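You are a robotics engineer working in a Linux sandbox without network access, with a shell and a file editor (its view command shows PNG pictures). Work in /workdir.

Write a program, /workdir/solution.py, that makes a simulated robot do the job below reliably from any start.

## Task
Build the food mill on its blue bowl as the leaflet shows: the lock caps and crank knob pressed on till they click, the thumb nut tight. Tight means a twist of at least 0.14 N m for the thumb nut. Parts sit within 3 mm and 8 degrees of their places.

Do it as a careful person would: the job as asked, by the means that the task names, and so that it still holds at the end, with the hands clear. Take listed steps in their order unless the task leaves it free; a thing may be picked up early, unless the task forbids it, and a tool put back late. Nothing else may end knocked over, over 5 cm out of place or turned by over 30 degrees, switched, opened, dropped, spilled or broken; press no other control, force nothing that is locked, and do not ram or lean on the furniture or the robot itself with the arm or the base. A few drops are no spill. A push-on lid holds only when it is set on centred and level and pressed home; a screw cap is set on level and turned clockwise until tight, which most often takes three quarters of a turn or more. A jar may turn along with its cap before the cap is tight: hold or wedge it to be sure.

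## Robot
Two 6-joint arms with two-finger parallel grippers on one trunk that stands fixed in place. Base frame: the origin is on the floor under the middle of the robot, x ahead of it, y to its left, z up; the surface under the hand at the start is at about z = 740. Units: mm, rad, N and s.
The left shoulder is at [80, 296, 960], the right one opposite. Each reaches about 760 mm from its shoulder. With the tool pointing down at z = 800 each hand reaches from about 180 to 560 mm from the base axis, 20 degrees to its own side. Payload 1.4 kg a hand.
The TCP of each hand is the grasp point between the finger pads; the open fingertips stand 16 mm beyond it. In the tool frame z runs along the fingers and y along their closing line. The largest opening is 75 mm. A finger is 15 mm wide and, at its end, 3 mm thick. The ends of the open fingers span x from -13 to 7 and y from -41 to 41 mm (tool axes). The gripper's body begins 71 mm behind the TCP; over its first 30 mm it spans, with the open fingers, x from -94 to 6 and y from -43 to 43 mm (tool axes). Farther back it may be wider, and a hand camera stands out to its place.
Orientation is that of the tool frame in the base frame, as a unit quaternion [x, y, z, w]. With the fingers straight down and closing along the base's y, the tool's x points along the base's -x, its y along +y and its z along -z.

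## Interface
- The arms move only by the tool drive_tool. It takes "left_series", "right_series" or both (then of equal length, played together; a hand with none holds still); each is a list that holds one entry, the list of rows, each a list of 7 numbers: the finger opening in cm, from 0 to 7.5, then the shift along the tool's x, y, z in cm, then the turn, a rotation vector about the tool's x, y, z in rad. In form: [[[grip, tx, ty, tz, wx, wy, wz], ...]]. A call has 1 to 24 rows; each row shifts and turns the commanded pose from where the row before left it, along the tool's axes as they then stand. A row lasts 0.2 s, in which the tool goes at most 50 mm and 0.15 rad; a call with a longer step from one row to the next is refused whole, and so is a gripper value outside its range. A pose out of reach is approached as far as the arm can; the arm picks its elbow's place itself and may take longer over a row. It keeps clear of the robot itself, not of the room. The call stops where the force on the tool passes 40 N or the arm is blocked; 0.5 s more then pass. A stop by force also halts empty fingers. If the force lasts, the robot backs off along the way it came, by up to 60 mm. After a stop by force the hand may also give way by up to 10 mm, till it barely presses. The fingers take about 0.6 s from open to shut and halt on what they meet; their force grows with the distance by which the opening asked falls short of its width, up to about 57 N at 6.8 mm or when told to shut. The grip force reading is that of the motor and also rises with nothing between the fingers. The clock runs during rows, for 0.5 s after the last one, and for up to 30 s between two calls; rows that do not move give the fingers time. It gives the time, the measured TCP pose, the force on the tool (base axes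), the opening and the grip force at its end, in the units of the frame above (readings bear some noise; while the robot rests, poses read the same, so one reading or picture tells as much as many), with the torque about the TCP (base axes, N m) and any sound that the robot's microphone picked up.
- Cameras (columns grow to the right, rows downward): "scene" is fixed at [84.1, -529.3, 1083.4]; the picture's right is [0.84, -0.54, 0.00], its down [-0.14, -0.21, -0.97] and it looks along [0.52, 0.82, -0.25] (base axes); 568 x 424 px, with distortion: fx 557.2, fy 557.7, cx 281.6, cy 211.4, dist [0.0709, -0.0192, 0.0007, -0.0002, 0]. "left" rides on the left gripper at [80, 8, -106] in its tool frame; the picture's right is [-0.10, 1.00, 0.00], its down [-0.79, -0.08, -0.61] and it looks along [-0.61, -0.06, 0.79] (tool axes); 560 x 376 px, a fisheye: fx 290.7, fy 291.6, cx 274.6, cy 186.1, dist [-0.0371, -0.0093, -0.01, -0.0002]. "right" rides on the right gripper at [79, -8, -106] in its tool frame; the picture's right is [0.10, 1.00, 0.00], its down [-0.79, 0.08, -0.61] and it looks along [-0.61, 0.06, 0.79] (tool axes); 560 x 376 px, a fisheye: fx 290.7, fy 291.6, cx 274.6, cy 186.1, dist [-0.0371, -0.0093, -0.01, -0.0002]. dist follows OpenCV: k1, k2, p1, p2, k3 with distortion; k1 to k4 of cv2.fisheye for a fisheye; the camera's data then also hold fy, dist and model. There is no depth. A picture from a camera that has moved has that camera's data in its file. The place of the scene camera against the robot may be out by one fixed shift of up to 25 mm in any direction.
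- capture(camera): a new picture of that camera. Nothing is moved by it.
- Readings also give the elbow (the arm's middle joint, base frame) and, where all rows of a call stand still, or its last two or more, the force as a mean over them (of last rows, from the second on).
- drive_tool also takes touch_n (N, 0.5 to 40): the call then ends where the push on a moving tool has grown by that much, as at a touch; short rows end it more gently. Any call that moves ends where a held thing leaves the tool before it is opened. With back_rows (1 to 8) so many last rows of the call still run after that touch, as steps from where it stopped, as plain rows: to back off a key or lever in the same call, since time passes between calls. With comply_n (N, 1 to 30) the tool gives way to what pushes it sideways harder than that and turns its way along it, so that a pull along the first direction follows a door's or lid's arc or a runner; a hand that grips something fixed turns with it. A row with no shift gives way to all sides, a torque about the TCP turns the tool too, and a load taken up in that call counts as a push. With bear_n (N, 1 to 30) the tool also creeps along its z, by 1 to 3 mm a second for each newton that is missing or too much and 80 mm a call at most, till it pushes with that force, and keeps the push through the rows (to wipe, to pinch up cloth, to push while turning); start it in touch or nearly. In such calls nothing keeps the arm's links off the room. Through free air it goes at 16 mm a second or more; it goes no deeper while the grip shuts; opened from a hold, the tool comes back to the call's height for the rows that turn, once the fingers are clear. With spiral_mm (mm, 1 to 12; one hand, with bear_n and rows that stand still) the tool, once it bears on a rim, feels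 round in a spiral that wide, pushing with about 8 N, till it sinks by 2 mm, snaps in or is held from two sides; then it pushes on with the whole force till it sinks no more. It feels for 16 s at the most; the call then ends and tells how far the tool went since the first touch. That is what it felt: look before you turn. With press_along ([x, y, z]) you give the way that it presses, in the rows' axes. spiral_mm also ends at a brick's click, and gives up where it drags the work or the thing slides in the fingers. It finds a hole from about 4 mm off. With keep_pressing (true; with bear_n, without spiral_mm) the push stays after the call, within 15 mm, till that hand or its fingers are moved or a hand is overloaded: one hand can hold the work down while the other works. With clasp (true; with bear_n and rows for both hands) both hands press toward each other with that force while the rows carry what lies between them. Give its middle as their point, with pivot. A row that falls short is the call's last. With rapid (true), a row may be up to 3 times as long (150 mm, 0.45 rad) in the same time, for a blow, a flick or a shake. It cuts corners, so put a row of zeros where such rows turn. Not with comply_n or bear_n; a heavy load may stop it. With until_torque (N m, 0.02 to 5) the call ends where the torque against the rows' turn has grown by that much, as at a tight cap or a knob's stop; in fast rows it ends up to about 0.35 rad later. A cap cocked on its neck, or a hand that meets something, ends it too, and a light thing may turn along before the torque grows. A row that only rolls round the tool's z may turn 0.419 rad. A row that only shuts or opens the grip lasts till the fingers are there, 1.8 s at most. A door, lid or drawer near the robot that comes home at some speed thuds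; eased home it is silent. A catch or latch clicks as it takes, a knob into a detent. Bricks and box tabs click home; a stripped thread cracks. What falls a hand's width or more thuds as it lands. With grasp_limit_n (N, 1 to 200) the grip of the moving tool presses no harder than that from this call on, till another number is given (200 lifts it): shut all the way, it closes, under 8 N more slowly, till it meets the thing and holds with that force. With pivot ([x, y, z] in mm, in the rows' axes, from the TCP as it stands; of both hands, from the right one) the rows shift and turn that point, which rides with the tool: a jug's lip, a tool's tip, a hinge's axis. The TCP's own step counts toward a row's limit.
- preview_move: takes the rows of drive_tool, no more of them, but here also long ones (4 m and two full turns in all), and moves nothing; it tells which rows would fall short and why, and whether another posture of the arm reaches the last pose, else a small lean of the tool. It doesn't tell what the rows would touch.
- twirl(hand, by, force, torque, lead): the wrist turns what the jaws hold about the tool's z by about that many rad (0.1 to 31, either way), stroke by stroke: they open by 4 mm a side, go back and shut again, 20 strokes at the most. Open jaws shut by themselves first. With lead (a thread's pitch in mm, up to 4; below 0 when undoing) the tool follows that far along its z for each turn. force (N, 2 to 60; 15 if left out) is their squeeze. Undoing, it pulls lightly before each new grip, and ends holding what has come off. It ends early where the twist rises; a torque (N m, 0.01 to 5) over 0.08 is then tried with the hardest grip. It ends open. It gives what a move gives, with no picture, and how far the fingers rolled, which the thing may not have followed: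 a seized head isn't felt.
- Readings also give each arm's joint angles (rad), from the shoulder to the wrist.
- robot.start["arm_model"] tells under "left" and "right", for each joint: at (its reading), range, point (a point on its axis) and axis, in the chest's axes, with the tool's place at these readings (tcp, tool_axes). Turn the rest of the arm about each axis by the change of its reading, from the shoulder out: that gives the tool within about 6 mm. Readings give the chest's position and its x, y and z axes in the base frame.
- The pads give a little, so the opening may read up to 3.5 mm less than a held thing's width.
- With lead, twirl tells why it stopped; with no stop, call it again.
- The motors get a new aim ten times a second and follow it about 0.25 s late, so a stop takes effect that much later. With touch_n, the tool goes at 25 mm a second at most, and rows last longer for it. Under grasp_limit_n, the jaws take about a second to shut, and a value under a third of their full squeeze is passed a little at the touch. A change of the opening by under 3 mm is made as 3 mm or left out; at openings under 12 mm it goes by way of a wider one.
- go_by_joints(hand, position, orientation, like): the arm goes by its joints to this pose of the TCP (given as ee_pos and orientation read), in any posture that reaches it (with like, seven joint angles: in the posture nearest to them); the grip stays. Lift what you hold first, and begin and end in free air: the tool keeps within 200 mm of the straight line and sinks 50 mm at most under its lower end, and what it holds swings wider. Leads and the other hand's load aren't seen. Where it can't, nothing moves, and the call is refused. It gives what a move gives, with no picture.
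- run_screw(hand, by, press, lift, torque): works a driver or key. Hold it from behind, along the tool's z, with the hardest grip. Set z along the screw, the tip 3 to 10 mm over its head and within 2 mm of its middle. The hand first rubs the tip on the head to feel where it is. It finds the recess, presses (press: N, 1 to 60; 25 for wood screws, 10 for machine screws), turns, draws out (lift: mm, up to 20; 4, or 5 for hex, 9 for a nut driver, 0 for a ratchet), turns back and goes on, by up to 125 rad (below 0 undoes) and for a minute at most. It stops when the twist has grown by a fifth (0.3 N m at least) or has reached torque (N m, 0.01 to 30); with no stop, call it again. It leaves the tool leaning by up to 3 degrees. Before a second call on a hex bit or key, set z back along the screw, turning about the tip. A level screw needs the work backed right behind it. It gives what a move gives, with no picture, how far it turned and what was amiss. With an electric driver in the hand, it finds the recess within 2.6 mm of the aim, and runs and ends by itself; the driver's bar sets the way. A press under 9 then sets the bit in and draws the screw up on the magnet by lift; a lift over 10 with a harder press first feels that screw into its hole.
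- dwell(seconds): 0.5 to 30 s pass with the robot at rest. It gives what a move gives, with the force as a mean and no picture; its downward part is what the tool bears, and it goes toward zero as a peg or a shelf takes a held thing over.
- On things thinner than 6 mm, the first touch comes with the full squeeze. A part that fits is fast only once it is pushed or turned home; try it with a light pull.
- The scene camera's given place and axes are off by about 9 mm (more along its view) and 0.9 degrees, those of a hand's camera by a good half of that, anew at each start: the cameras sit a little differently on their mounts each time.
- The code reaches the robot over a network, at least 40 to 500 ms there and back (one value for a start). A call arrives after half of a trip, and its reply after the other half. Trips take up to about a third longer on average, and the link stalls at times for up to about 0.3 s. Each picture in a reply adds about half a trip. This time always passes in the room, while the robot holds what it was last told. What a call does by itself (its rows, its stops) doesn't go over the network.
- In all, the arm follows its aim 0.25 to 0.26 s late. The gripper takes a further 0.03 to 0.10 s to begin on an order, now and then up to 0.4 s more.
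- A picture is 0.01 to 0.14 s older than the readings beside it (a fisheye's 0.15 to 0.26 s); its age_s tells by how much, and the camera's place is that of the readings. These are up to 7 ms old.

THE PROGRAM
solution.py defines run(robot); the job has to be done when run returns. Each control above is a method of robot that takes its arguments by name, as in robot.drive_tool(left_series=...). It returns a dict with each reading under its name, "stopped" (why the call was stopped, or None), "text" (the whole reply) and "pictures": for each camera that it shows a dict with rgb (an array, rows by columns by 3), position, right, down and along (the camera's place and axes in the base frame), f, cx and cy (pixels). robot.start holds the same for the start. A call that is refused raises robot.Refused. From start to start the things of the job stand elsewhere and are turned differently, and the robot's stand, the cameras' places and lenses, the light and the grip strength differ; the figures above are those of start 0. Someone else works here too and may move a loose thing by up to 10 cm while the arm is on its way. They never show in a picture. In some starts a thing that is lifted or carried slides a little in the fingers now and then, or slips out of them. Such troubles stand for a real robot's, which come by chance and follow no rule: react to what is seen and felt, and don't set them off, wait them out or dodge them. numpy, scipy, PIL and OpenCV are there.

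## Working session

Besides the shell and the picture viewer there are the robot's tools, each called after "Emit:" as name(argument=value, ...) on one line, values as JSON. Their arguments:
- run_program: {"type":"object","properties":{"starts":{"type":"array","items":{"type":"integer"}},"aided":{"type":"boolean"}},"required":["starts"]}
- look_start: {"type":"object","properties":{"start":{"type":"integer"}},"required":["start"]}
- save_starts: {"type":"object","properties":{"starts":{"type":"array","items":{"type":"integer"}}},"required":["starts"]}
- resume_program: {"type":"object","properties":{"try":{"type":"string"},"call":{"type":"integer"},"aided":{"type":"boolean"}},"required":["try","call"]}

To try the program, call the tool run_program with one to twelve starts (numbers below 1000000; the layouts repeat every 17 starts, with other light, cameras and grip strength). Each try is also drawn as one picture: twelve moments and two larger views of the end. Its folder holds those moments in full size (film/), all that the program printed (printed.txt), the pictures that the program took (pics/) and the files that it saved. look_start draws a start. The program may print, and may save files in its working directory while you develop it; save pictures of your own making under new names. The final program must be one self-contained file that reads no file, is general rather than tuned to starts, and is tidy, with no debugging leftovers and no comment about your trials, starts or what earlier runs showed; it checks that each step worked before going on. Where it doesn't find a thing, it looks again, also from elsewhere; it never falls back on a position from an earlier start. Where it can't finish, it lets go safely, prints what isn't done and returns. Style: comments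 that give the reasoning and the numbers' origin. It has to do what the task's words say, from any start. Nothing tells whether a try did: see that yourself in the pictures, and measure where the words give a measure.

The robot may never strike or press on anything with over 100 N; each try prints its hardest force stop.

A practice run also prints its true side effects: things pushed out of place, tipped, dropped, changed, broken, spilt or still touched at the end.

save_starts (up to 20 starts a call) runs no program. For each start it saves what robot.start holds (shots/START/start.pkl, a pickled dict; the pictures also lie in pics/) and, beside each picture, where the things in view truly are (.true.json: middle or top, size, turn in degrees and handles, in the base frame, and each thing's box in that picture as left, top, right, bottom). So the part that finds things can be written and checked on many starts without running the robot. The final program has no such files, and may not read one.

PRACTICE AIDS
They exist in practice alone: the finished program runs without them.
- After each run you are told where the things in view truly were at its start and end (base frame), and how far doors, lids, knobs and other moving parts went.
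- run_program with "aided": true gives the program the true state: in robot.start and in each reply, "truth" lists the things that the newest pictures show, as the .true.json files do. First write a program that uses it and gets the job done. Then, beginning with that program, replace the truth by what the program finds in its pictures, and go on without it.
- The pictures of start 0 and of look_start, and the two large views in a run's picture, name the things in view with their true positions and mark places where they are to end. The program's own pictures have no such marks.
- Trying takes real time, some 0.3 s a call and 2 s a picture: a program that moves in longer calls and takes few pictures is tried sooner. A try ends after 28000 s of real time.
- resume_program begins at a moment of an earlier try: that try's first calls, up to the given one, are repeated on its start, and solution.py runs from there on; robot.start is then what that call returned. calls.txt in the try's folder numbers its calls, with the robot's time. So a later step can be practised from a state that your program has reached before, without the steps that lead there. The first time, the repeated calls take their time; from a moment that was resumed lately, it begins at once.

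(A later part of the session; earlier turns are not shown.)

```bash
cd /workdir && cat src/d_sight.py src/e_kin.py src/f_belief.py
```

```text
# ----------------------------------------------------------------------------------------------
# Seeing. A thing's pose is measured by laying its model's edges over those of a picture.
# ----------------------------------------------------------------------------------------------

class View:
    """One picture of a hand's fisheye, with the states that both arms had when it was taken."""

    BINS = 8                        # edge directions told apart in the coarse search

    def __init__(self, picture, hand, states):
        self.hand, self.states = hand, states
        self.rgb = picture['rgb']
        self.focal = np.array([picture['f'], picture['fy']])
        self.centre = np.array([picture['cx'], picture['cy']])
        self.k = np.array(picture['dist'])
        self.size = np.array(self.rgb.shape[1::-1])
        # The lens blurs light, not grey values: edges lie unbiased only in the squared picture.
        self.light = cv2.GaussianBlur((self.rgb.astype(np.float32) / 255) ** 2, (0, 0), 0.6)
        steps = norm(np.diff(self.light[20:200:3, 120:440], axis=1))
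        self.grain = float(np.median(steps / (self.light[20:200:3, 121:440].mean(2) + 0.02)))
        self.strength, self.tints = None, {}

    def pixel(self, x):
        """Pixels of points in the camera's frame (OpenCV's fisheye model)."""
        r = np.maximum(np.hypot(x[..., 0], x[..., 1]), 1e-9)
        angle = np.arctan2(r, x[..., 2])
        return x[..., :2] * (angle * self.stretch(angle) / r)[..., None] * self.focal + self.centre

    def stretch(self, angle):
        t, k = np.minimum(angle, 1.25) ** 2, self.k
        return 1 + t * (k[0] + t * (k[1] + t * (k[2] + t * k[3])))

    def ray(self, uv):
        m = (np.asarray(uv, float) - self.centre) / self.focal
        r = angle = np.maximum(norm(m), 1e-9)
        for _ in range(8):
            angle = r / self.stretch(angle)
        return np.concatenate([m * (np.sin(angle) / r)[..., None], np.cos(angle)[..., None]], -1)

    def inside(self, uv):
        """Within the frame and short of the fisheye's dark rim."""
        return ((uv > 4) & (uv < self.size - 5)).all(-1) & (norm(uv - self.centre) < 268)

    def sample(self, image, uv):
        """Interpolated values at an array (rows, columns, 2) of pixels."""
        return cv2.remap(image, uv.astype(np.float32), None, cv2.INTER_LINEAR, borderMode=cv2.BORDER_REPLICATE)

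    def linearise(self, T, X):
        """Pixels of a thing's points X, and their change with a twist in the thing's frame."""
        x = apply(T, X)
        uv = self.pixel(x)
        slide = np.stack([self.pixel(x + 0.01 * T[:3, i]) - uv for i in range(3)], -1) / 0.01
        return uv, np.concatenate([slide, np.cross(X[:, None], slide)], -1)

    def edge_score(self, uv, normals):
        """Mean edge strength (0 to 1) across the normals, for many placings uv of some points."""
        if self.strength is None:
            smooth = cv2.GaussianBlur(np.log(self.light + 0.02), (0, 0), 1.0)
            gx, gy = cv2.Sobel(smooth, -1, 1, 0, scale=1 / 8), cv2.Sobel(smooth, -1, 0, 1, scale=1 / 8)
            xx, xy, yy = (gx * gx).sum(2), (gx * gy).sum(2), (gy * gy).sum(2)
            a = np.arange(self.BINS) * math.pi / self.BINS
            g = np.sqrt(np.maximum([c * c * xx + 2 * c * s * xy + s * s * yy
                                    for c, s in zip(np.cos(a).tolist(), np.sin(a).tolist())], 0))
            g = np.maximum(g - np.roll(g, self.BINS // 2, 0) - 0.3 * self.grain, 0)
            self.strength = (g / (g + 0.12)).astype(np.float16)
        bins = np.round(np.arctan2(normals[:, 1], normals[:, 0]) * self.BINS / math.pi).astype(int) % self.BINS
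        uv = np.clip(uv + 0.5, 0, self.size - 1).astype(int)
        return self.strength[bins, uv[..., 1], uv[..., 0]].mean(-1, dtype=np.float32)

    def nearest_edges(self, uv, normals, reach):
        """For each point, how far along its normal the likeliest edge lies, and its weight."""
        steps = np.arange(-reach - 1, reach + 1.01, 0.5)
        across = uv[:, None] + steps[None, :, None] * normals[:, None]
        along = (normals[:, ::-1] * (1.1, -1.1))[:, None]
        profile = sum(self.sample(self.light, across + k * along) for k in (-1, 0, 1)) / 3
        slope, level = norm(profile[:, 2:] - profile[:, :-2]), profile[:, 1:-1].mean(2) + 0.02
        peak = (slope[:, 1:-1] >= slope[:, :-2]) & (slope[:, 1:-1] > slope[:, 2:])
        merit = peak * np.sqrt(slope / level)[:, 1:-1] * np.exp(-0.5 * (steps[2:-2] / (0.6 * reach)) ** 2)
        i, j = np.arange(len(uv)), merit.argmax(1) + 1
        a, b, c = slope[i, j - 1], slope[i, j], slope[i, j + 1]
        offset = steps[1:-1][j] + 0.25 * (a - c) / np.minimum(a - 2 * b + c, -1e-9)
        weight = np.clip((b / level[i, j] - 1.3 * self.grain - 0.01) / (0.08 + self.grain), 0, 1)
        weight *= merit.max(1) > 0
        return np.where(weight > 0, offset, 0), weight


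class Fit:
    """A shape laid over a picture. 'pose' is in the camera's frame; 'screens' lists the shapes
    that may hide it, with their poses in that frame."""

    def __init__(self, view, shape, pose, screens):
        self.view, self.shape, self.pose, self.screens = view, shape, pose, screens
        self.match = self.seen = 0.0
        self.information, self.pull = np.zeros((6, 6)), np.zeros(6)
        self.trace()

    def trace(self):
        """Lists the edge points that the camera should see, about 3 pixels apart."""
        view, T = self.view, self.pose
        eye = inv(T)[:3, 3]
        self.scale = norm(eye - self.shape.middle) / view.focal[0]          # mm a pixel
        X, tangents = self.shape.edges(eye, max(3 * self.scale, self.shape.radius / 22))
        own = np.flatnonzero(~self.shape.hides(X, eye))
        keep = own[view.inside(view.pixel(apply(T, X[own])))]
        for shape, pose in self.screens:
            into = inv(pose)
            keep = keep[~shape.hides(apply(into @ T, X[keep]), into[:3, 3])]
        self.X, self.tangents, self.seen = X[keep], tangents[keep], len(keep) / max(len(own), 1)

    def project(self):
        uv, J = self.view.linearise(self.pose, self.X)
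        along = unit(np.einsum('nij,nj->ni', J[..., :3], self.tangents))
        return uv, along[:, ::-1] * (1, -1), J

    def search(self, spread):
        """Moves to the best overlap within three deviations: first over a grid of shifts in
        the picture, then over random draws of all the other freedoms."""
        uv, normals, J = (a[::len(self.X) // 120 + 1] for a in self.project())
        to_pixels = J.mean(0)
        wander = to_pixels @ spread @ to_pixels.T + 0.01 * np.eye(2)
        gain = spread @ to_pixels.T @ np.linalg.inv(wander)
        far = np.minimum(3.2 * np.sqrt(np.diag(wander)), 90)
        stride = max(1.2, math.sqrt(far.prod()) / 40)
        grid = np.stack(np.meshgrid(*(np.arange(-(f // stride), f // stride + 1) * stride for f in far)), -1)
        twists = grid.reshape(-1, 2) @ gain.T
        values, vectors = np.linalg.eigh(spread - gain @ wander @ gain.T + gain @ gain.T)
        root = vectors * np.sqrt(np.maximum(values, 0))
        firmness = np.linalg.inv(spread)
        rng = np.random.default_rng(0)
        for shrink in (1.2, 0.6, 0.3, 0.0):
            placed = uv + (twists @ J.reshape(-1, 6).T).reshape(len(twists), -1, 2)
            score = self.view.edge_score(placed, normals) - 0.006 * (twists @ firmness * twists).sum(1)
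            best = twists[np.argsort(-score)[:6]]
            twists = np.vstack([best, np.repeat(best, 80, 0) + shrink * rng.normal(size=(80 * len(best), 6)) @ root.T])
        self.pose = self.pose @ pose_of(best[0])
        self.trace()

    def refine(self, spread):
        """Fits the pose to the edges, given its covariance beforehand. 'match' becomes the
        share of the model's edge points that lie on an edge of the picture."""
        if len(self.X) < 10:
            return self
        start, firmness = self.pose, np.linalg.inv(spread)
        _, normals, J = self.project()
        J = np.einsum('ni,nij->nj', normals, J)
        unsure = math.sqrt((J @ spread * J).sum(1).mean())
        if unsure > 1.3:
            self.search(spread)
        for reach in (3.5, 2.5, 2.0, 2.0) if unsure > 0.7 else (2.5, 2.0):
            if len(self.X) < 10:
                return self
            uv, normals, J = self.project()
            J = np.einsum('ni,nij->nj', normals, J)
            offset, weight = self.view.nearest_edges(uv, normals, reach)
            # Two edges side by side blur into one, which lies between them.
            apart = uv[:, None] - uv
            sideways = np.abs((apart * normals[:, None]).sum(2))
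            twins = ((norm(apart) < 4) & (sideways > 0.9) & (sideways < 2.8)
                     & (np.abs(normals @ normals.T) > 0.9)).any(1)
            before, step = twist_of(inv(start) @ self.pose), np.zeros(6)
            for _ in range(4):
                miss = J @ step - offset
                w = weight * np.where(twins, 0.3, 1) / (1 + (miss / (reach / 4)) ** 2) / 0.45 ** 2
                self.information = J.T @ (J * w[:, None])
                step = np.linalg.solve(self.information + firmness, J.T @ (w * offset) - firmness @ before)
            miss = J @ step - offset
            self.pose, self.pull = self.pose @ pose_of(step), J.T @ (w * miss)
            self.match = float((np.minimum(2 * weight, 1) * (np.abs(miss) < np.where(twins, 1.4, 0.9))).mean())
            if reach > 2:
                self.trace()
        return self

    def evidence(self):
        """The pose, and the curvature and slope of the fit's cost there."""
        blunt = np.linalg.inv(np.eye(6) + self.information @ self.floor())
        return self.pose, blunt @ self.information, blunt @ self.pull

    def floor(self):
        """Covariance of what no number of points averages out (blur, shading, the model's own
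        errors): 0.15 pixel sideways, and 0.2 pixel on the thing's size and turn."""
        sight = self.shape.middle - inv(self.pose)[:3, 3]
        share = 0.2 * self.scale / self.shape.radius
        F = np.diag([(0.15 * self.scale) ** 2] * 3 + [(1.5 * share) ** 2] * 3)
        F[:3, :3] += share ** 2 * np.outer(sight, sight)
        A = adjoint(shift(*self.shape.middle))
        return A @ F @ A.T


# ----------------------------------------------------------------------------------------------
# The arm's kinematics, and a model of how its true pose differs from its readings.
# ----------------------------------------------------------------------------------------------

JOINTS = [0, 1, 3, 4, 5, 6]         # the third of the seven readings belongs to no joint


class Chain:
    """One arm. Its errors are 6 joint offsets, 4 bendings under weight, 3 link lengths and the
    shift (3) and tilt (2) of its foot. Their spreads are set to cover the 2 to 6 degrees and
    few millimetres that the robot's description gives."""

    SPREAD = np.array([0.9 * DEG] + [2.2 * DEG] * 5 + [0.15 * DEG, 0.2 * DEG, 0.5 * DEG, 1.0 * DEG]
                      + [1.5] * 3 + [20.0] * 3 + [0.5 * DEG, 0.8 * DEG])
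    MASS = [1.3, 1.0, 0.4, 0.4, 0.7]        # rough kg of the links; only their ratio matters

    def __init__(self, model, chest):
        self.zero = np.array(model['at'])[JOINTS]
        self.limits = np.array(model['range'])[JOINTS]
        self.points = np.array(model['point'])[JOINTS] + chest
        self.axes = unit(np.array(model['axis'])[JOINTS])
        u, _, vt = np.linalg.svd(np.array(model['tool_axes']).T)
        self.tool = frame(u @ vt, np.array(model['tcp']) + chest)
        self.foot = self.points[0]

    def forward(self, q):
        """The tool's pose, and a point on each joint's axis with the axis."""
        R, t = EYE3, np.zeros(3)
        points, axes = np.empty((6, 3)), np.empty((6, 3))
        for i in range(6):
            points[i], axes[i] = R @ self.points[i] + t, R @ self.axes[i]
            R = R @ rot(self.axes[i] * (q[i] - self.zero[i]))
            t = points[i] - R @ self.points[i]
        return frame(R, t) @ self.tool, points, axes

    def pose(self, q):
        return self.forward(q)[0]

    def wrist(self, q):
        """Balls (centres in the tool's frame, radius) about the wrist's two motors, which don't
        roll with the tool. The second one stands out sideways."""
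        T, points, axes = self.forward(q)
        drum = points[4] + 22 * axes[4] * np.sign(axes[4] @ (points[4] - points[5]))
        return [(apply(inv(T), [drum]), 37.0), (apply(inv(T), [points[3]]), 48.0)]

    def solve(self, T, q):
        """Joint angles near q that give the pose T, or None if it is out of reach."""
        q = np.array(q, float)
        lever = 200.0               # weighs a turn against a shift
        for _ in range(30):
            now, points, axes = self.forward(q)
            miss = np.concatenate([T[:3, 3] - now[:3, 3], lever * turn_of(T[:3, :3] @ now[:3, :3].T)])
            if miss @ miss < 1e-4:
                return q
            J = np.vstack([cross(axes.T, (now[:3, 3] - points).T), lever * axes.T])
            step = np.linalg.solve(J.T @ J + 4 * np.eye(6), J.T @ miss)
            q += step * min(1.0, 0.5 / np.abs(step).max())
        return None

    def guess(self, T):
        """A posture with the elbow up that points at T, for 'solve' to start from."""
        heading = math.atan2(T[1, 3] - self.foot[1], T[0, 3] - self.foot[0])
        local = rot_z(-heading) @ T[:3, :3]
        pitch = math.atan2(local[0, 2], -local[2, 2])
        roll = yaw_of(rot_y(pitch) @ local @ np.diag([-1.0, 1.0, -1.0]))
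        return np.array([-heading, 0.8, 1.2, float(np.clip(1.1 - pitch, -1.2, 1.4)), math.pi / 2, roll])

    def room(self, q):
        """Least distance of the joints from their limits."""
        return -1.0 if q is None else np.minimum(q - self.limits[:, 0], self.limits[:, 1] - q).min()

    def correction(self, q, errors):
        """The motion that takes the tool as read to the tool as it is, and how that varies
        with the errors (as twists in the base frame)."""
        read, points, axes = self.forward(q)
        weights = [(points[1] + points[2]) / 2, (points[2] + points[3]) / 2, points[4], points[5],
                   apply(read, (-40, 0, -100))]
        load = np.array([sum(axes[i] @ cross(weights[k] - points[i], -9.81e-3 * self.MASS[k] * UP)
                             for k in range(i - 1, 5)) for i in range(1, 5)])
        bent = q + errors[:6]
        bent[1:5] += errors[6:10] * load
        true, points, axes = self.forward(bent)
        links = unit(points[2:5] - points[1:4])
        true[:3, 3] += errors[10:13] @ links
        foot = shift(*(self.foot + errors[13:16])) @ frame(rot((*errors[16:], 0))) @ shift(*-self.foot)
        J = np.zeros((6, 18))
        J[:3, :6], J[3:, :6] = cross(points.T, axes.T), axes.T
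        J[:, 6:10] = J[:, 1:5] * load
        J[:3, 10:13] = links.T
        J[:, 13:] = adjoint(shift(*self.foot))[:, :5]
        return foot @ true @ inv(read), J

    def prior(self):
        """Covariance of the errors. The fingertips are off by millimetres though the angles are
        off by degrees, so the errors cancel, to about 4 mm, in the middle of the arm's range."""
        T = frame(aimed(0, 0), (500, self.foot[1], 900))
        J = self.correction(self.solve(T, self.guess(T)), np.zeros(18))[1]
        G = (adjoint(shift(*-T[:3, 3])) @ J)[:3]
        return np.linalg.inv(np.diag(self.SPREAD ** -2) + G.T @ G / 4.0 ** 2)


# ----------------------------------------------------------------------------------------------
# The estimate: one Kalman filter over the arms' errors, the cameras' mounts and every part's
# pose. Each picture of a part thus also calibrates the arm that took it.
# ----------------------------------------------------------------------------------------------

class Belief:
    def __init__(self):
        self.nodes, self.P = [], np.zeros((0, 0))

    def add(self, node, covariance):
        """Gives the node its slots in the state."""
        node.slots = len(self.P) + np.arange(len(covariance))
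        self.P = block_diag(self.P, covariance)
        self.nodes.append(node)

    def snapshot(self):
        return self.P.copy(), [dict(vars(node)) for node in self.nodes]

    def restore(self, snapshot):
        self.P = snapshot[0].copy()
        for node, fields in zip(self.nodes, snapshot[1]):
            vars(node).update(fields)

    def between(self, a, b, states=None):
        """Pose of b in a's frame (None is the base frame), and how a twist of it in its own
        frame varies with the state."""
        Ta, Ja = (np.eye(4), 0) if a is None else a.locate(len(self.P), states)
        Tb, Jb = b.locate(len(self.P), states)
        return inv(Ta) @ Tb, adjoint(inv(Tb)) @ (Jb - Ja)

    def spread(self, a, b, states=None):
        G = self.between(a, b, states)[1]
        return G @ self.P @ G.T

    def update(self, a, b, pose, information, pull=np.zeros(6), states=None):
        """Takes in that b lies at 'pose' in a's frame: an iterated Kalman step on the cost
        e'He/2 + pull'e of the twist e from that pose."""
        moved = np.zeros(len(self.P))
        for _ in range(4):
            now, G = self.between(a, b, states)
            PG = self.P @ G.T
            gain = PG @ np.linalg.inv(np.eye(6) + information @ G @ PG)
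            step = -gain @ (information @ (twist_of(inv(pose) @ now) - G @ moved) + pull) - moved
            moved += step
            for node in self.nodes:
                node.nudge(step[node.slots])
            if norm(G @ step * (1, 1, 1, 100, 100, 100)) < 1:
                break
        self.P -= gain @ information @ PG.T
        self.P = (self.P + self.P.T) / 2

    def start_over(self, prior, pictures):
        """Weighs many measurements together, which is truer than one by one where the estimate
        moves far on the way. 'prior' gives the deviations from what was thought before them, and
        its covariance; 'pictures' lists (hand, states, [(node, pose, information, pull)])."""
        for _ in range(4):
            deviation, P = prior()
            H = np.linalg.inv(P)
            g = H @ deviation
            for hand, states, measured in pictures:
                own, slack = np.zeros_like(H), hand.slots[18:]
                own[slack, slack], slope = hand.SLACK ** -2, np.zeros_like(g)
                for node, pose, information, pull in measured:
                    now, G = self.between(hand.camera, node, states)
                    own += G.T @ information @ G
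                    slope += G.T @ (information @ twist_of(inv(pose) @ now) + pull)
                # Each picture has a slack of its own.
                share = own[:, slack] @ np.linalg.inv(own[np.ix_(slack, slack)])
                H, g = H + own - share @ own[slack], g + slope - share @ slope[slack]
            self.P = np.linalg.inv((H + H.T) / 2)
            for node in self.nodes:
                node.nudge(-self.P[node.slots] @ g)

    def assume(self, a, b, pose, spread, about=np.eye(4)):
        """Takes in what contact implies. The spread is given in the frame 'about' (within b's);
        an endless one leaves that freedom open."""
        A = adjoint(inv(about)) / np.asarray(spread, float)[:, None]
        self.update(a, b, pose, A.T @ A)

    def loosen(self, thing, spread, about=None):
        """Admits that a thing may have moved; 'about' is the frame (in the base) of the spread."""
        A = np.eye(6) if about is None else adjoint(inv(thing.pose) @ about)
        self.P[np.ix_(thing.slots, thing.slots)] += A @ np.diag(np.square(spread)) @ A.T

    def put(self, thing, parent, pose, spread):
        """Starts a thing's estimate afresh, at a pose in the base frame."""
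        thing.parent, thing.known = parent, True
        thing.local = pose if parent is None else inv(parent.pose) @ pose
        self.P[thing.slots] = self.P[:, thing.slots] = 0
        self.P[thing.slots, thing.slots] = np.square(spread)

    def spin(self, thing, angle):
        """Turns a thing about its own z, with all that it carries."""
        R = frame(rot_z(angle))
        thing.local = thing.local @ R
        self.P[thing.slots] = adjoint(inv(R)) @ self.P[thing.slots]
        self.P[:, thing.slots] = self.P[:, thing.slots] @ adjoint(inv(R)).T

    def attach(self, thing, parent):
        """From now on the thing moves with the parent (a hand, a part, or None)."""
        thing.local, G = self.between(parent, thing)
        thing.parent = parent
        self.P[thing.slots] = G @ self.P
        self.P[:, thing.slots] = self.P @ G.T


class Thing:
    """A rigid thing whose pose is kept in the frame of what carries it."""

    def __init__(self, belief, name, shape, spread=np.ones(6), parent=None, local=None):
        self.name, self.shape, self.parent, self.known = name, shape, parent, local is not None
        self.local = np.eye(4) if local is None else local
        self.last_rest = None       # where it was taken from the table
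        self.astray = False         # whether it may have rolled off or tipped over
        self.seat = None            # where it is to sit, in the frame of what carries it
        belief.add(self, np.diag(np.square(spread)))

    def nudge(self, twist):
        self.local = self.local @ pose_of(twist)

    def locate(self, n, states):
        T, J = (np.eye(4), np.zeros((6, n))) if self.parent is None else self.parent.locate(n, states)
        T = T @ self.local
        J[:, self.slots] = adjoint(T)
        return T, J

    def pose_at(self, states):
        return self.local if self.parent is None else self.parent.pose_at(states) @ self.local

    @property
    def pose(self):
        return self.pose_at(None)

    @property
    def middle(self):
        return apply(self.pose, self.shape.middle)


class Tool:
    """A gripper's true frame: its reading, corrected by the arm's 18 errors and by a slack. That
    is a small twist for what those errors don't explain, and the play in the two joints that no
    weight preloads. It fades as the arm moves on."""

    LOOSE = [0, 4]
    PLAY = np.array([0.175, 0.11]) * DEG        # to either side; measured by rocking them before a camera
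    SLACK = np.concatenate([spreads(0.4, 0.08), 0.7 * PLAY])

    def __init__(self, belief, chain):
        self.belief, self.chain = belief, chain
        self.errors, self.slack_at = np.zeros(26), np.zeros(6)
        self.state, self.cache = None, (None, None)
        self.prior = block_diag(chain.prior(), np.diag(self.SLACK ** 2))
        belief.add(self, self.prior)

    def nudge(self, step):
        self.errors, self.cache = self.errors + step, (None, None)

    def carry_slack(self, q):
        """Brings the slack to these readings. A link stands still until its motor has crossed the play."""
        step, play = q - self.slack_at, self.errors[24:]
        standing = play - step[self.LOOSE]
        play = np.clip(standing, np.minimum(play, -self.PLAY), np.maximum(play, self.PLAY))
        fade = math.exp(-norm(step) / 0.4)
        keep = fade * np.concatenate([np.ones(6), np.exp(-np.abs(standing - play) / self.PLAY)])
        slots, P = self.slots[18:], self.belief.P
        P[slots] *= keep[:, None]
        P[:, slots] *= keep
        P[slots, slots] += (1 - keep ** 2) * self.SLACK ** 2
        self.nudge(np.concatenate([self.errors[:18], fade * self.errors[18:24], fade * play]) - self.errors)
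        self.slack_at = q

    def correction(self, q):
        errors = self.errors[:18].copy()
        errors[self.LOOSE] += self.errors[24:]
        return self.chain.correction(q, errors)

    def corrected(self, states):
        state = self.state if states is None else states[self]
        if self.cache[0] is not state:
            fix, J = self.correction(state.q)
            T = fix @ state.read @ pose_of(self.errors[18:24])
            self.cache = state, (T, np.hstack([J, adjoint(T), J[:, self.LOOSE]]))
        return self.cache[1]

    def locate(self, n, states):
        J = np.zeros((6, n))
        T, J[:, self.slots] = self.corrected(states)
        return T, J

    def pose_at(self, states):
        return self.corrected(states)[0]

    @property
    def pose(self):
        return self.pose_at(None)

    def pose_for(self, q):
        """The true pose at these joint readings."""
        return self.correction(q)[0] @ self.chain.pose(q) @ pose_of(self.errors[18:24])

    def joints_for(self, T, near=None):
        """The joint readings at which the tool truly has the pose T, or None."""
        q = self.chain.solve(T, self.chain.guess(T) if near is None else near)
        for _ in range(3):
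            if q is not None:
                q = self.chain.solve(inv(self.correction(q)[0]) @ T @ inv(pose_of(self.errors[18:24])), q)
        return q
```

```bash
cd /workdir && cat src/g_hand.py src/h_cell.py
```

```text
# ----------------------------------------------------------------------------------------------
# Moving. Poses given to a hand are true poses; it works out the readings that belong to them.
# ----------------------------------------------------------------------------------------------

class Setback(Exception):
    """A step didn't go as planned; the text says what was seen or felt."""


class Reading:
    def __init__(self, read, q, opening):
        self.read, self.q, self.opening = read, q, opening


def camera_pose(picture):
    u, _, vt = np.linalg.svd(np.array([picture['right'], picture['down'], picture['along']]).T)
    return frame(u @ vt, picture['position'])


def aimed(heading, pitch):
    """The tool pointing down, then leaned forward by pitch and turned to the heading. The
    fingers close across the heading, and the camera is behind them."""
    return rot_z(heading) @ rot_y(-pitch) @ np.diag([-1.0, 1.0, -1.0])


class Hand(Tool):
    ROW_MM, ROW_RAD = 36.0, 0.12    # safely under a row's limits of 50 mm and 0.15 rad
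    # At rest in free air, friction keeps each joint within about this much of its aim.
    LAG = np.array([0.3, 0.7, 0.8, 1.0, 0.9, 1.0]) * DEG

    # N m per rad of each joint, measured by pushing on the table.
    STIFFNESS = np.array([220, 450, 300, 25, 20, 15])
    MOUNT = spreads((3.2, 3.2, 6.0), 0.4)       # the camera is off by "a good half" of 9 mm and 0.9 degrees
    SAG = 0.3                       # mm per N that the readings sink while the tool itself bears
    GIRTH = 44.0                    # the links stand out this far from their axes
    STRETCHED = 0.65                # with the elbow straighter than this, the arm shakes
    # The robot drops a command that leads the tool by about 120 mm or 26 degrees.
    LEAD = np.array([100.0, 21 * DEG])

    def __init__(self, cell, side):
        start = cell.robot.start
        super().__init__(cell.belief, Chain(start['arm_model'][side], np.array(start['chest position'])))
        self.cell, self.side = cell, side
        self.load, self.hold, self.held_width = None, None, 0.0
        self.halted, self.bound_for = None, []
        self.take_in(start)
        self.aim, self.grip = self.state.q, self.state.opening
        self.given_mount = inv(self.state.read) @ camera_pose(start['pictures'][side])
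        self.camera = Thing(cell.belief, 'camera', None, self.MOUNT, self, self.given_mount)

    def take_in(self, reply):
        key = self.side + '_'
        if key + 'ee_pos' in reply:
            self.set_reading(frame(quaternion_matrix(reply[key + 'orientation']), reply[key + 'ee_pos']),
                             np.array(reply[key + 'joint angles'])[JOINTS], reply[key + 'opening'])
            self.force = np.array(reply.get(key + 'mean force', reply[key + 'wrist_force']))
            self.torque = np.array(reply[key + 'torque'])

    def set_reading(self, read, near, opening):
        q = self.chain.solve(read, near)
        self.state = Reading(read, near if q is None else q, opening)
        self.carry_slack(self.state.q)

    def heading_to(self, point):
        return math.atan2(point[1] - self.chain.foot[1], point[0] - self.chain.foot[0])

    def reach(self, T, near=None, margin=1.0):
        """Joint readings for the pose, if they keep the joints off their limits, the elbow bent
        and the arm off the wall. Plans ask for the whole margin, so that corrections have some left."""
        q = self.joints_for(T, near)
        if self.chain.room(q) < 3 * DEG * margin or q[2] < self.STRETCHED + 0.2 * margin:
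            return None
        return q if self.chain.forward(q)[1][2:, 1].max() < self.cell.wall - self.GIRTH - 8 * margin else None

    def divide(self, q0, q1):
        """Postures from q0 (left out) to q1 that lie at most a row apart."""
        n = 1
        while True:
            path = [q0 + (q1 - q0) * (i / n) for i in range(n + 1)]
            poses = [self.chain.pose(q) for q in path]
            steps = np.array([twist_of(inv(a) @ b) for a, b in zip(poses, poses[1:])])
            longest = max(norm(steps[:, :3]).max() / self.ROW_MM, norm(steps[:, 3:]).max() / self.ROW_RAD)
            if longest <= 1:
                return path[1:]
            n = max(n + 1, math.ceil(n * longest))

    def series(self, path):
        grip = float(np.clip(self.grip, 0, 75)) / 10
        poses = [self.chain.pose(q) for q in [self.aim, *path]]
        return {self.side + '_series': [[[grip] + (twist_of(inv(a) @ b) * (0.1, 0.1, 0.1, 1, 1, 1)).round(6).tolist()
                                         for a, b in zip(poses, poses[1:])]]}

    def allowed(self, path):
        """Whether the robot finds the path clear of its own stand and other arm."""
        some = path[::-math.ceil(len(path) / 24)][::-1]
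        return 'every row' in self.cell.call('preview_move', **self.series(some))['text']

    def clear_of_robot(self, poses, mm):
        """Whether the robot allows the poses, and the last one even so many mm nearer to the arm's foot."""
        inward = mm * unit((self.chain.foot - poses[-1][:3, 3]) * (1, 1, 0))
        path = [self.joints_for(T) for T in (*poses, shift(*inward) @ poses[-1])]
        return self.allowed([q for q in path if q is not None])

    def drive(self, path, wait=0, **options):
        """Moves the aim through the postures, then stands for 'wait' rows, in which the
        joints creep closer to it. A stop leaves the aim where the arm is."""
        path = list(path)
        path = [q for a, b in zip([self.aim] + path, path) for q in self.divide(a, b)]
        path += [path[-1] if path else self.aim] * wait
        for chunk in np.array_split(np.array(path), math.ceil(len(path) / 24)):
            reply = self.cell.call('drive_tool', **self.series(chunk), **options)
            self.aim = chunk[-1]
            self.halted = reply['stopped'] or ', '.join(s for s in ('out of reach', 'leant on') if s in reply['text'])
            if self.halted:
                self.aim = self.state.q
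                break

    def follow(self, path, wait=2):
        """A move through free air, which nothing should stop."""
        self.drive(path, wait)
        if self.halted:
            raise Setback(f'the {self.side} arm was stopped: {self.halted}')
        if wait > 1:
            self.aim = self.state.q + np.clip(self.aim - self.state.q, -self.LAG, self.LAG)

    def straight(self, T, step=FREE):
        """Postures along the straight line to T, the last one at T."""
        q = self.state.q
        T0 = self.pose_for(q)
        turn, way = turn_of(T0[:3, :3].T @ T[:3, :3]), T[:3, 3] - T0[:3, 3]
        n = max(1, math.ceil(max(norm(way) / step, norm(turn) / (0.8 * self.ROW_RAD))))
        path = []
        for i in range(1, n + 1):
            q = self.reach(frame(T0[:3, :3] @ rot(turn * i / n), T0[:3, 3] + way * i / n), q, 0.1)
            if q is None:
                raise Setback(f'a pose is out of the {self.side} arm\'s reach')
            path.append(q)
        return path

    def arc(self, pose_at, a0, a1, step=6 * DEG):
        """Postures for the poses that a function gives from one angle (left out) to another."""
        q, path = self.state.q, []
        for a in np.linspace(a0, a1, 1 + max(1, math.ceil(abs(a1 - a0) / step)))[1:]:
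            q = self.reach(pose_at(a), q, 0.1)
            if q is None:
                raise Setback(f'a turn is out of the {self.side} arm\'s reach')
            path.append(q)
        return path

    def keeping_lag(self, path):
        """The aims for a short path: joints that go on keep their lead, so nothing jumps."""
        return [q + self.aim - self.state.q for q in path]

    def line(self, T, step=20.0, wait=2):
        self.follow(self.keeping_lag(self.straight(T, step)), wait)

    def miss(self, T, point=(0, 0, 0)):
        """How far a point of the tool's frame is from where the pose T would have it."""
        return apply(T, point) - apply(self.pose, point)

    def settle(self, T, point=(0, 0, 0), within=0.7, tries=5):
        """Corrects for friction until the point is there. A joint that breaks loose overshoots,
        so only part of the error is asked for each time. It doesn't push on into what it bears on."""
        for _ in range(tries):
            if self.force[2] > 8:
                T = raised(T, max(0, 1 - self.miss(T, point)[2]))
            miss = self.miss(T, point)
            askew = norm(turn_of(T[:3, :3] @ self.pose[:3, :3].T))
            if norm(miss[:2]) < within and abs(miss[2]) < 1.5 * within and askew < 1.0 * DEG:
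                return True
            # The wrist's joints stick the most, so they are left alone while they are near enough.
            step = self.straight(T if askew > 1.0 * DEG else shift(*miss) @ self.pose)[-1] - self.state.q
            if abs(step[0]) > 0.03 * DEG:
                step[0] += np.sign(step[0]) * max(0, self.PLAY[0] + np.sign(step[0]) * self.errors[24])
            self.follow([self.aim + 0.7 * step])
        return False

    def pushing(self, q, force, point=(0, 0, 10)):
        """The aim with which the soft joints, held at q, exert a force at a point of the tool."""
        T, points, axes = self.chain.forward(q)
        lead = (np.cross((apply(T, point) - points) / 1000, force) * axes).sum(1) / self.STIFFNESS
        sizes = norm(twist_of(inv(T) @ self.chain.pose(q + lead)).reshape(2, 3))
        return q + lead / max(1.0, *sizes / self.LEAD)

    def set_grip(self, opening, **options):
        """Works the fingers, and lets them come to rest."""
        self.grip = opening
        self.drive([], 1, **options)
        self.drive([], 1)

    def emptied(self):
        return self.state.opening < 0.5 * self.held_width

    def photograph(self):
        """A picture is older than its readings, so it counts only if the arm has stood still."""
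        for _ in range(3):
            before = self.state.read
            picture = self.cell.call('capture', camera=self.side)['pictures'][self.side]
            # The camera's place is given with more digits than the tool's.
            self.set_reading(camera_pose(picture) @ inv(self.given_mount), self.state.q, self.state.opening)
            if norm(self.state.read[:3, 3] - before[:3, 3]) < 0.4:
                break
        return View(picture, self, {hand: hand.state for hand in self.cell.hands})


# ----------------------------------------------------------------------------------------------
# The work cell: both hands, the parts, and what must be kept clear of.
# ----------------------------------------------------------------------------------------------

PARTS = ['bowl', 'hopper', 'disc', 'rotor', 'spring', 'collar', 'bridge', 'cap', 'cap', 'crank', 'nut', 'knob']
NEAREST_WALL = 365.0                # until it is seen: the left shoulder itself needs this much room
STAND = (160.0, 850.0)              # the front and top of the robot's own stand, by preview_move
BERTH = 32.0                        # room wanted under way: at full speed the soft arm strays by 25 mm


class Cell:
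    def __init__(self, robot):
        self.robot, self.belief = robot, Belief()
        self.left, self.right = self.hands = Hand(self, 'left'), Hand(self, 'right')
        self.parts = [Thing(self.belief, name, SHAPES[name]) for name in PARTS]
        self.clutter = []           # (shape, pose) of other things on the table
        self.front, self.wall = 200.0, NEAREST_WALL       # the table's near and left edges
        self.clicked = False        # whether the part being put on has been heard to click
        self.dropped = False        # or to land after a fall

    def call(self, control, **arguments):
        try:
            reply = getattr(self.robot, control)(**arguments)
        except self.robot.Refused as refusal:
            raise Setback(f'the robot refused a call: {refusal}') from refusal
        for hand in self.hands:
            hand.take_in(reply)
        self.clicked |= any(sound in str(reply.get('heard')) for sound in ('snap', 'click'))
        self.dropped |= 'thud' in str(reply.get('heard'))
        return reply

    def other(self, hand):
        return self.right if hand is self.left else self.left

    def part(self, name):
        return next(p for p in self.parts if p.name == name)

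    def on_table(self, X, margin):
        wall = self.wall if self.wall > NEAREST_WALL else FREE
        return (X[..., 0] > self.front + margin) & (X[..., 1] < wall - margin)

    # ---- measuring

    def screens(self, view, but=()):
        """All shapes that may hide something, in the camera's frame."""
        into = inv(view.hand.camera.pose_at(view.states))
        found = [(p.shape, into @ p.pose_at(view.states)) for p in self.parts if p.known and p not in but]
        for hand, state in view.states.items():
            T = into @ hand.pose_at(view.states)
            found += gripper_shapes(T, state.opening) + [(BODY, T)] * (hand is not view.hand)
        return found

    def take_fit(self, view, node, fit):
        self.belief.update(view.hand.camera, node, *fit.evidence(), view.states)

    def overlay(self, view, part):
        """The part's edges where the view should show them."""
        pose = inv(view.hand.camera.pose_at(view.states)) @ part.pose_at(view.states)
        return Fit(view, part.shape, pose, self.screens(view, [part]))

    def fit(self, view, node, shape, screens, doubt=0.0):
        pose, G = self.belief.between(view.hand.camera, node, view.states)
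        fit = Fit(view, shape, pose, screens)
        return fit.refine(G @ self.belief.P @ G.T + fit.floor() + doubt ** 2 * np.diag([1, 1, 1, 0, 0, 0]))

    def measure_fingers(self, view):
        fit = self.fit(view, view.hand, FingerOutline(view.states[view.hand].opening), [])
        if fit.match > 0.6:
            self.take_fit(view, view.hand, fit)
        return fit

    def measure(self, view, things, least=0.45, doubt=0.0):
        """Fits the things in turn and takes in the good fits; gives all the fits. With 'doubt',
        one that fits badly is sought that many mm farther off."""
        for hand, state in view.states.items():
            hand.carry_slack(state.q)
        fits = {}
        for thing in things:
            screens = self.screens(view, [thing])
            fit = self.fit(view, thing, thing.shape, screens)
            if doubt and fit.match < 0.6 and fit.seen > 0.3 and thing is not view.hand.load:
                wider = self.fit(view, thing, thing.shape, screens, doubt)
                if wider.match > max(0.6, fit.match + 0.12):
                    fit = wider
                    self.admit_surprise(view.hand, thing, doubt)
            fit.good = fit.match > least and fit.seen > 0.12 and len(fit.X) > 15
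            if fit.good:
                self.take_fit(view, thing, fit)
            fits[thing] = fit
        return fits

    def admit_surprise(self, hand, thing, mm):
        """The thing is farther off than the estimate allows: it has moved, or the arm is misjudged."""
        self.belief.P[hand.slots[18:21], hand.slots[18:21]] += (mm / 2) ** 2
        while isinstance(thing.parent, Thing):
            thing = thing.parent
        if thing.parent is None:
            self.belief.loosen(thing, spreads((mm, mm, 0), 0), shift(*thing.middle))

    def calibrate(self, views):
        """Fits the parts on the table in all the views once more, and starts the estimate over."""
        def prior():
            deviation, P = np.zeros(len(self.belief.P)), np.zeros_like(self.belief.P)
            for hand in self.hands:
                slots = np.concatenate([hand.slots, hand.camera.slots])
                deviation[slots] = np.concatenate([hand.errors, twist_of(inv(hand.given_mount) @ hand.camera.local)])
                P[np.ix_(slots, slots)] = block_diag(hand.prior, np.diag(hand.MOUNT ** 2))
            for part in self.parts:
                A = adjoint(inv(part.pose) @ shift(*part.middle)) * spreads((30, 30, 0.15), (0.1, 0.1, 8))
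                P[np.ix_(part.slots, part.slots)] = A @ A.T
            return deviation, P

        pictures = []
        for view in views:
            fits = {p: self.fit(view, p, p.shape, self.screens(view, [p]), 2.0) for p in self.parts if p.known}
            fits = {p: fit for p, fit in fits.items() if fit.match > 0.65 and fit.seen > 0.5 and fit.scale < 1.8}
            fingers = self.fit(view, view.hand, FingerOutline(view.states[view.hand].opening), [])
            if fingers.match > 0.6:
                fits[view.hand] = fingers
            pictures.append((view.hand, view.states, [(node, *fit.evidence()) for node, fit in fits.items()]))
        for hand in self.hands:
            hand.nudge(-hand.errors * (np.arange(26) >= 18))
        self.belief.start_over(prior, pictures)

    def look(self, hand, things=()):
        """Takes a picture and measures the things. The large parts nearby that stand still go
        first: they tell where the camera is."""
        view = hand.photograph()
        eye = hand.camera.pose
        marks = [p for p in self.parts if p.known and p not in things and p.shape.radius > 30
                 and (p.parent is None or isinstance(p.parent, Thing) and p.name in ('hopper', 'bridge'))
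                 and norm(p.middle - eye[:3, 3]) < 400 and angle_between(p.middle - eye[:3, 3], eye[:3, 2]) < 55 * DEG]
        view.fits = self.measure(view, marks, 0.55, 4.0)
        view.fits.update(self.measure(view, things, 0.45, 4.0))
        return view

    # ---- keeping clear

    def obstacles(self, but, hand=None):
        """Shapes in the way, with the inverse of their poses; for a hand, the other one too,
        where it is and where it is bound for."""
        found = [(p.shape, p.pose) for p in self.parts if p.known and p is not but]
        return [(shape, inv(pose)) for shape, pose in found + self.clutter] + (self.other_hand(hand) if hand else [])

    def other_hand(self, hand):
        other = self.other(hand)
        return [(shape, inv(pose)) for T in [other.pose] + other.bound_for
                for shape, pose in gripper_shapes(T, other.state.opening) + [(BODY, T)]]

    def clearance(self, T, wrist, opening, obstacles, load=None, enough=25.0, passing=True):
        """Least distance from the room of a gripper at T, with its wrist's balls and the points
        'load' in its frame. Unless it is only passing, it may come close to the table and the stand."""
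        cloud = gripper_cloud(opening) if load is None else np.vstack([gripper_cloud(opening), load])
        least = enough
        for points, radius in [(cloud, 0.0)] + HAND_BALLS + wrist:
            X = apply(T, points)
            least = min(least, self.wall - X[:, 1].max() - radius)
            if passing or radius:
                least = min(least, X[:, 2].min() - TABLE - radius)
            if passing:
                least = min(least, norm(np.maximum(X[:, ::2] - STAND, 0)).min() - radius)
            centre = X.mean(0)
            size = norm(X - centre).max() + radius
            for shape, into in obstacles:
                if norm(apply(into, centre) - shape.middle) < size + shape.radius + least:
                    least = min(least, shape.clearance(apply(into, X), least + radius) - radius)
        return least

    def load_points(self, hand):
        return None if hand.load is None else apply(hand.load.local, hand.load.shape.cloud)

    def way(self, hand, T, grip=None):
        """Rows to T: directly by the joints if that is clear, else over the lowest clear height.
        They are shorter, so slower, where there is little room. Gives the least share of the
        wanted room that they leave, and the rows."""
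        goal = hand.reach(T, margin=0.5)
        if goal is None:
            raise Setback(f'a pose is out of the {hand.side} arm\'s reach')
        obstacles, load = self.obstacles(hand.load, hand), self.load_points(hand)
        opening = max(hand.state.opening, grip or 0)

        def room(q):
            P = hand.pose_for(q)
            return P[:3, 3], self.clearance(P, hand.chain.wrist(q), opening, obstacles, load, 60.0)

        ends, best = [room(hand.state.q), room(goal)], (-FREE, None)
        for height in (0, *range(790, 1001, 30)):
            stations = self.stations(hand, hand.state.q, goal, height)
            share, gap, path = 1.0, ends[0][1], []
            for a, b in zip(stations, stations[1:]):
                rows, t = len(hand.divide(a, b)), 0.0
                while t < 1 and share > best[0]:
                    t = min(1.0, t + max(gap / 60, 0.3) / rows)
                    path.append(a + (b - a) * t)
                    at, gap = room(path[-1])
                    # Near the ends, the ends' own room must do.
                    wanted = min([BERTH] + [end - 2 + 0.2 * norm(at - place) for place, end in ends])
                    share = min(share, 1 + (gap - wanted) / (max(wanted, 0) + 6))
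            if share > best[0] and hand.allowed(path):
                best = share, path
                if share >= 1:
                    break
        return best

    def travel(self, hand, T, grip=None, wait=2):
        self.take(hand, *self.way(hand, T, grip), grip, wait)

    def take(self, hand, share, path, grip, wait=2):
        if share < 0.3:
            raise Setback(f'no clear way for the {hand.side} arm')
        if grip is not None and hand.load is None:
            hand.grip = grip
        hand.follow(path, wait)

    def stations(self, hand, q0, q1, height):
        """Postures for a way that keeps over that height: up, across and down. A long move by
        the joints sags in between, so it is propped up on the way."""
        ends = [self.above(hand, q, height) for q in (q0, q1)]
        n = 1 + int(norm(ends[1] - ends[0]) / 0.6)
        between = [self.above(hand, ends[0] + (ends[1] - ends[0]) * i / n, height) for i in range(1, n)]
        found = [q0]
        for q in [ends[0], *between, ends[1], q1]:
            found += [q] * (q is not found[-1])
        return found

    def above(self, hand, q, height):
        """The posture lifted to that height and off the wall; drawn in and leaned forward as far
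        as reach asks."""
        T = hand.pose_for(q)
        if T[2, 3] < height - 5:
            T = raised(T, height - T[2, 3])
            T[1, 3] -= BERTH - self.clearance(T, hand.chain.wrist(q), 75, [], self.load_points(hand), BERTH, False)
            inward = unit((hand.chain.foot - T[:3, 3]) * (1, 1, 0))
            for back, lean in ((0, 0), (25, 0), (0, 10), (50, 10), (0, 25), (80, 25), (120, 40)):
                lifted = hand.reach(frame(rot(cross(UP, inward) * lean * DEG) @ T[:3, :3], T[:3, 3] + inward * back), q)
                if lifted is not None:
                    return lifted
        return q

    def park(self, hand):
        """High up and out of the other arm's way; the left one is kept from the wall."""
        point = (330, 290, 930) if hand is self.left else (310, -410, 930)
        T = frame(aimed(hand.heading_to(point), 10 * DEG), point)
        if norm(hand.miss(T)) > 30:
            self.travel(hand, T, wait=0)

    def hand_for(self, point, divide=-20):
        """The hand on the point's side of a y, with the other one out of its way."""
        hand = self.left if point[1] > divide else self.right
        self.park(self.other(hand))
        return hand

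    def viewpoints(self, hand, point, distance, pitch, heading, grip):
        """Poses that bring the point into the free part of the picture, 22 degrees off the
        tool's z; first those with the tool nearest to the pitch and heading, and nothing tall in the way."""
        obstacles, load = self.obstacles(hand.load, hand), self.load_points(hand)
        poses, costs = [], []
        for lean, aside, farther in itertools.product((0, 8, -8, 16, 24, 32, 40, 50), (0, 15, -15, 30, -30, 45, -45), (0, 40, 80)):
            R = aimed(heading + aside * DEG, pitch + lean * DEG)
            poses.append(frame(R, point - (distance + farther) * R @ rot_y(-22 * DEG) @ UP - R @ hand.camera.local[:3, 3]))
            costs.append(abs(lean) + 0.8 * abs(aside) + 0.4 * farther)
        eyes = np.array([apply(T, hand.camera.local[:3, 3]) for T in poses])
        for part in self.parts:
            if part.known and part.shape.height > 35 and TABLE < point[2] < TABLE + 20:
                costs = costs + 60 * part.shape.hides(apply(inv(part.pose), eyes), apply(inv(part.pose), point))
        for T in (poses[i] for i in np.argsort(costs, kind='stable')):
            q = hand.reach(T)
            if q is not None and self.clearance(T, hand.chain.wrist(q), grip, obstacles, load) > 24:
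                # The arm overshoots, so it must be clear of itself a little farther in too.
                if hand.clear_of_robot([T], 20):
                    yield T

    def go_see(self, hand, point, distance, pitch, aside=0.0, grip=75):
        best = -FREE, None
        for T in itertools.islice(self.viewpoints(hand, point, distance, pitch, hand.heading_to(point) + aside, grip), 6):
            best = max(best, self.way(hand, T, grip), key=lambda way: way[0])
            if best[0] > 0.6:
                break
        self.take(hand, *best, grip)
```

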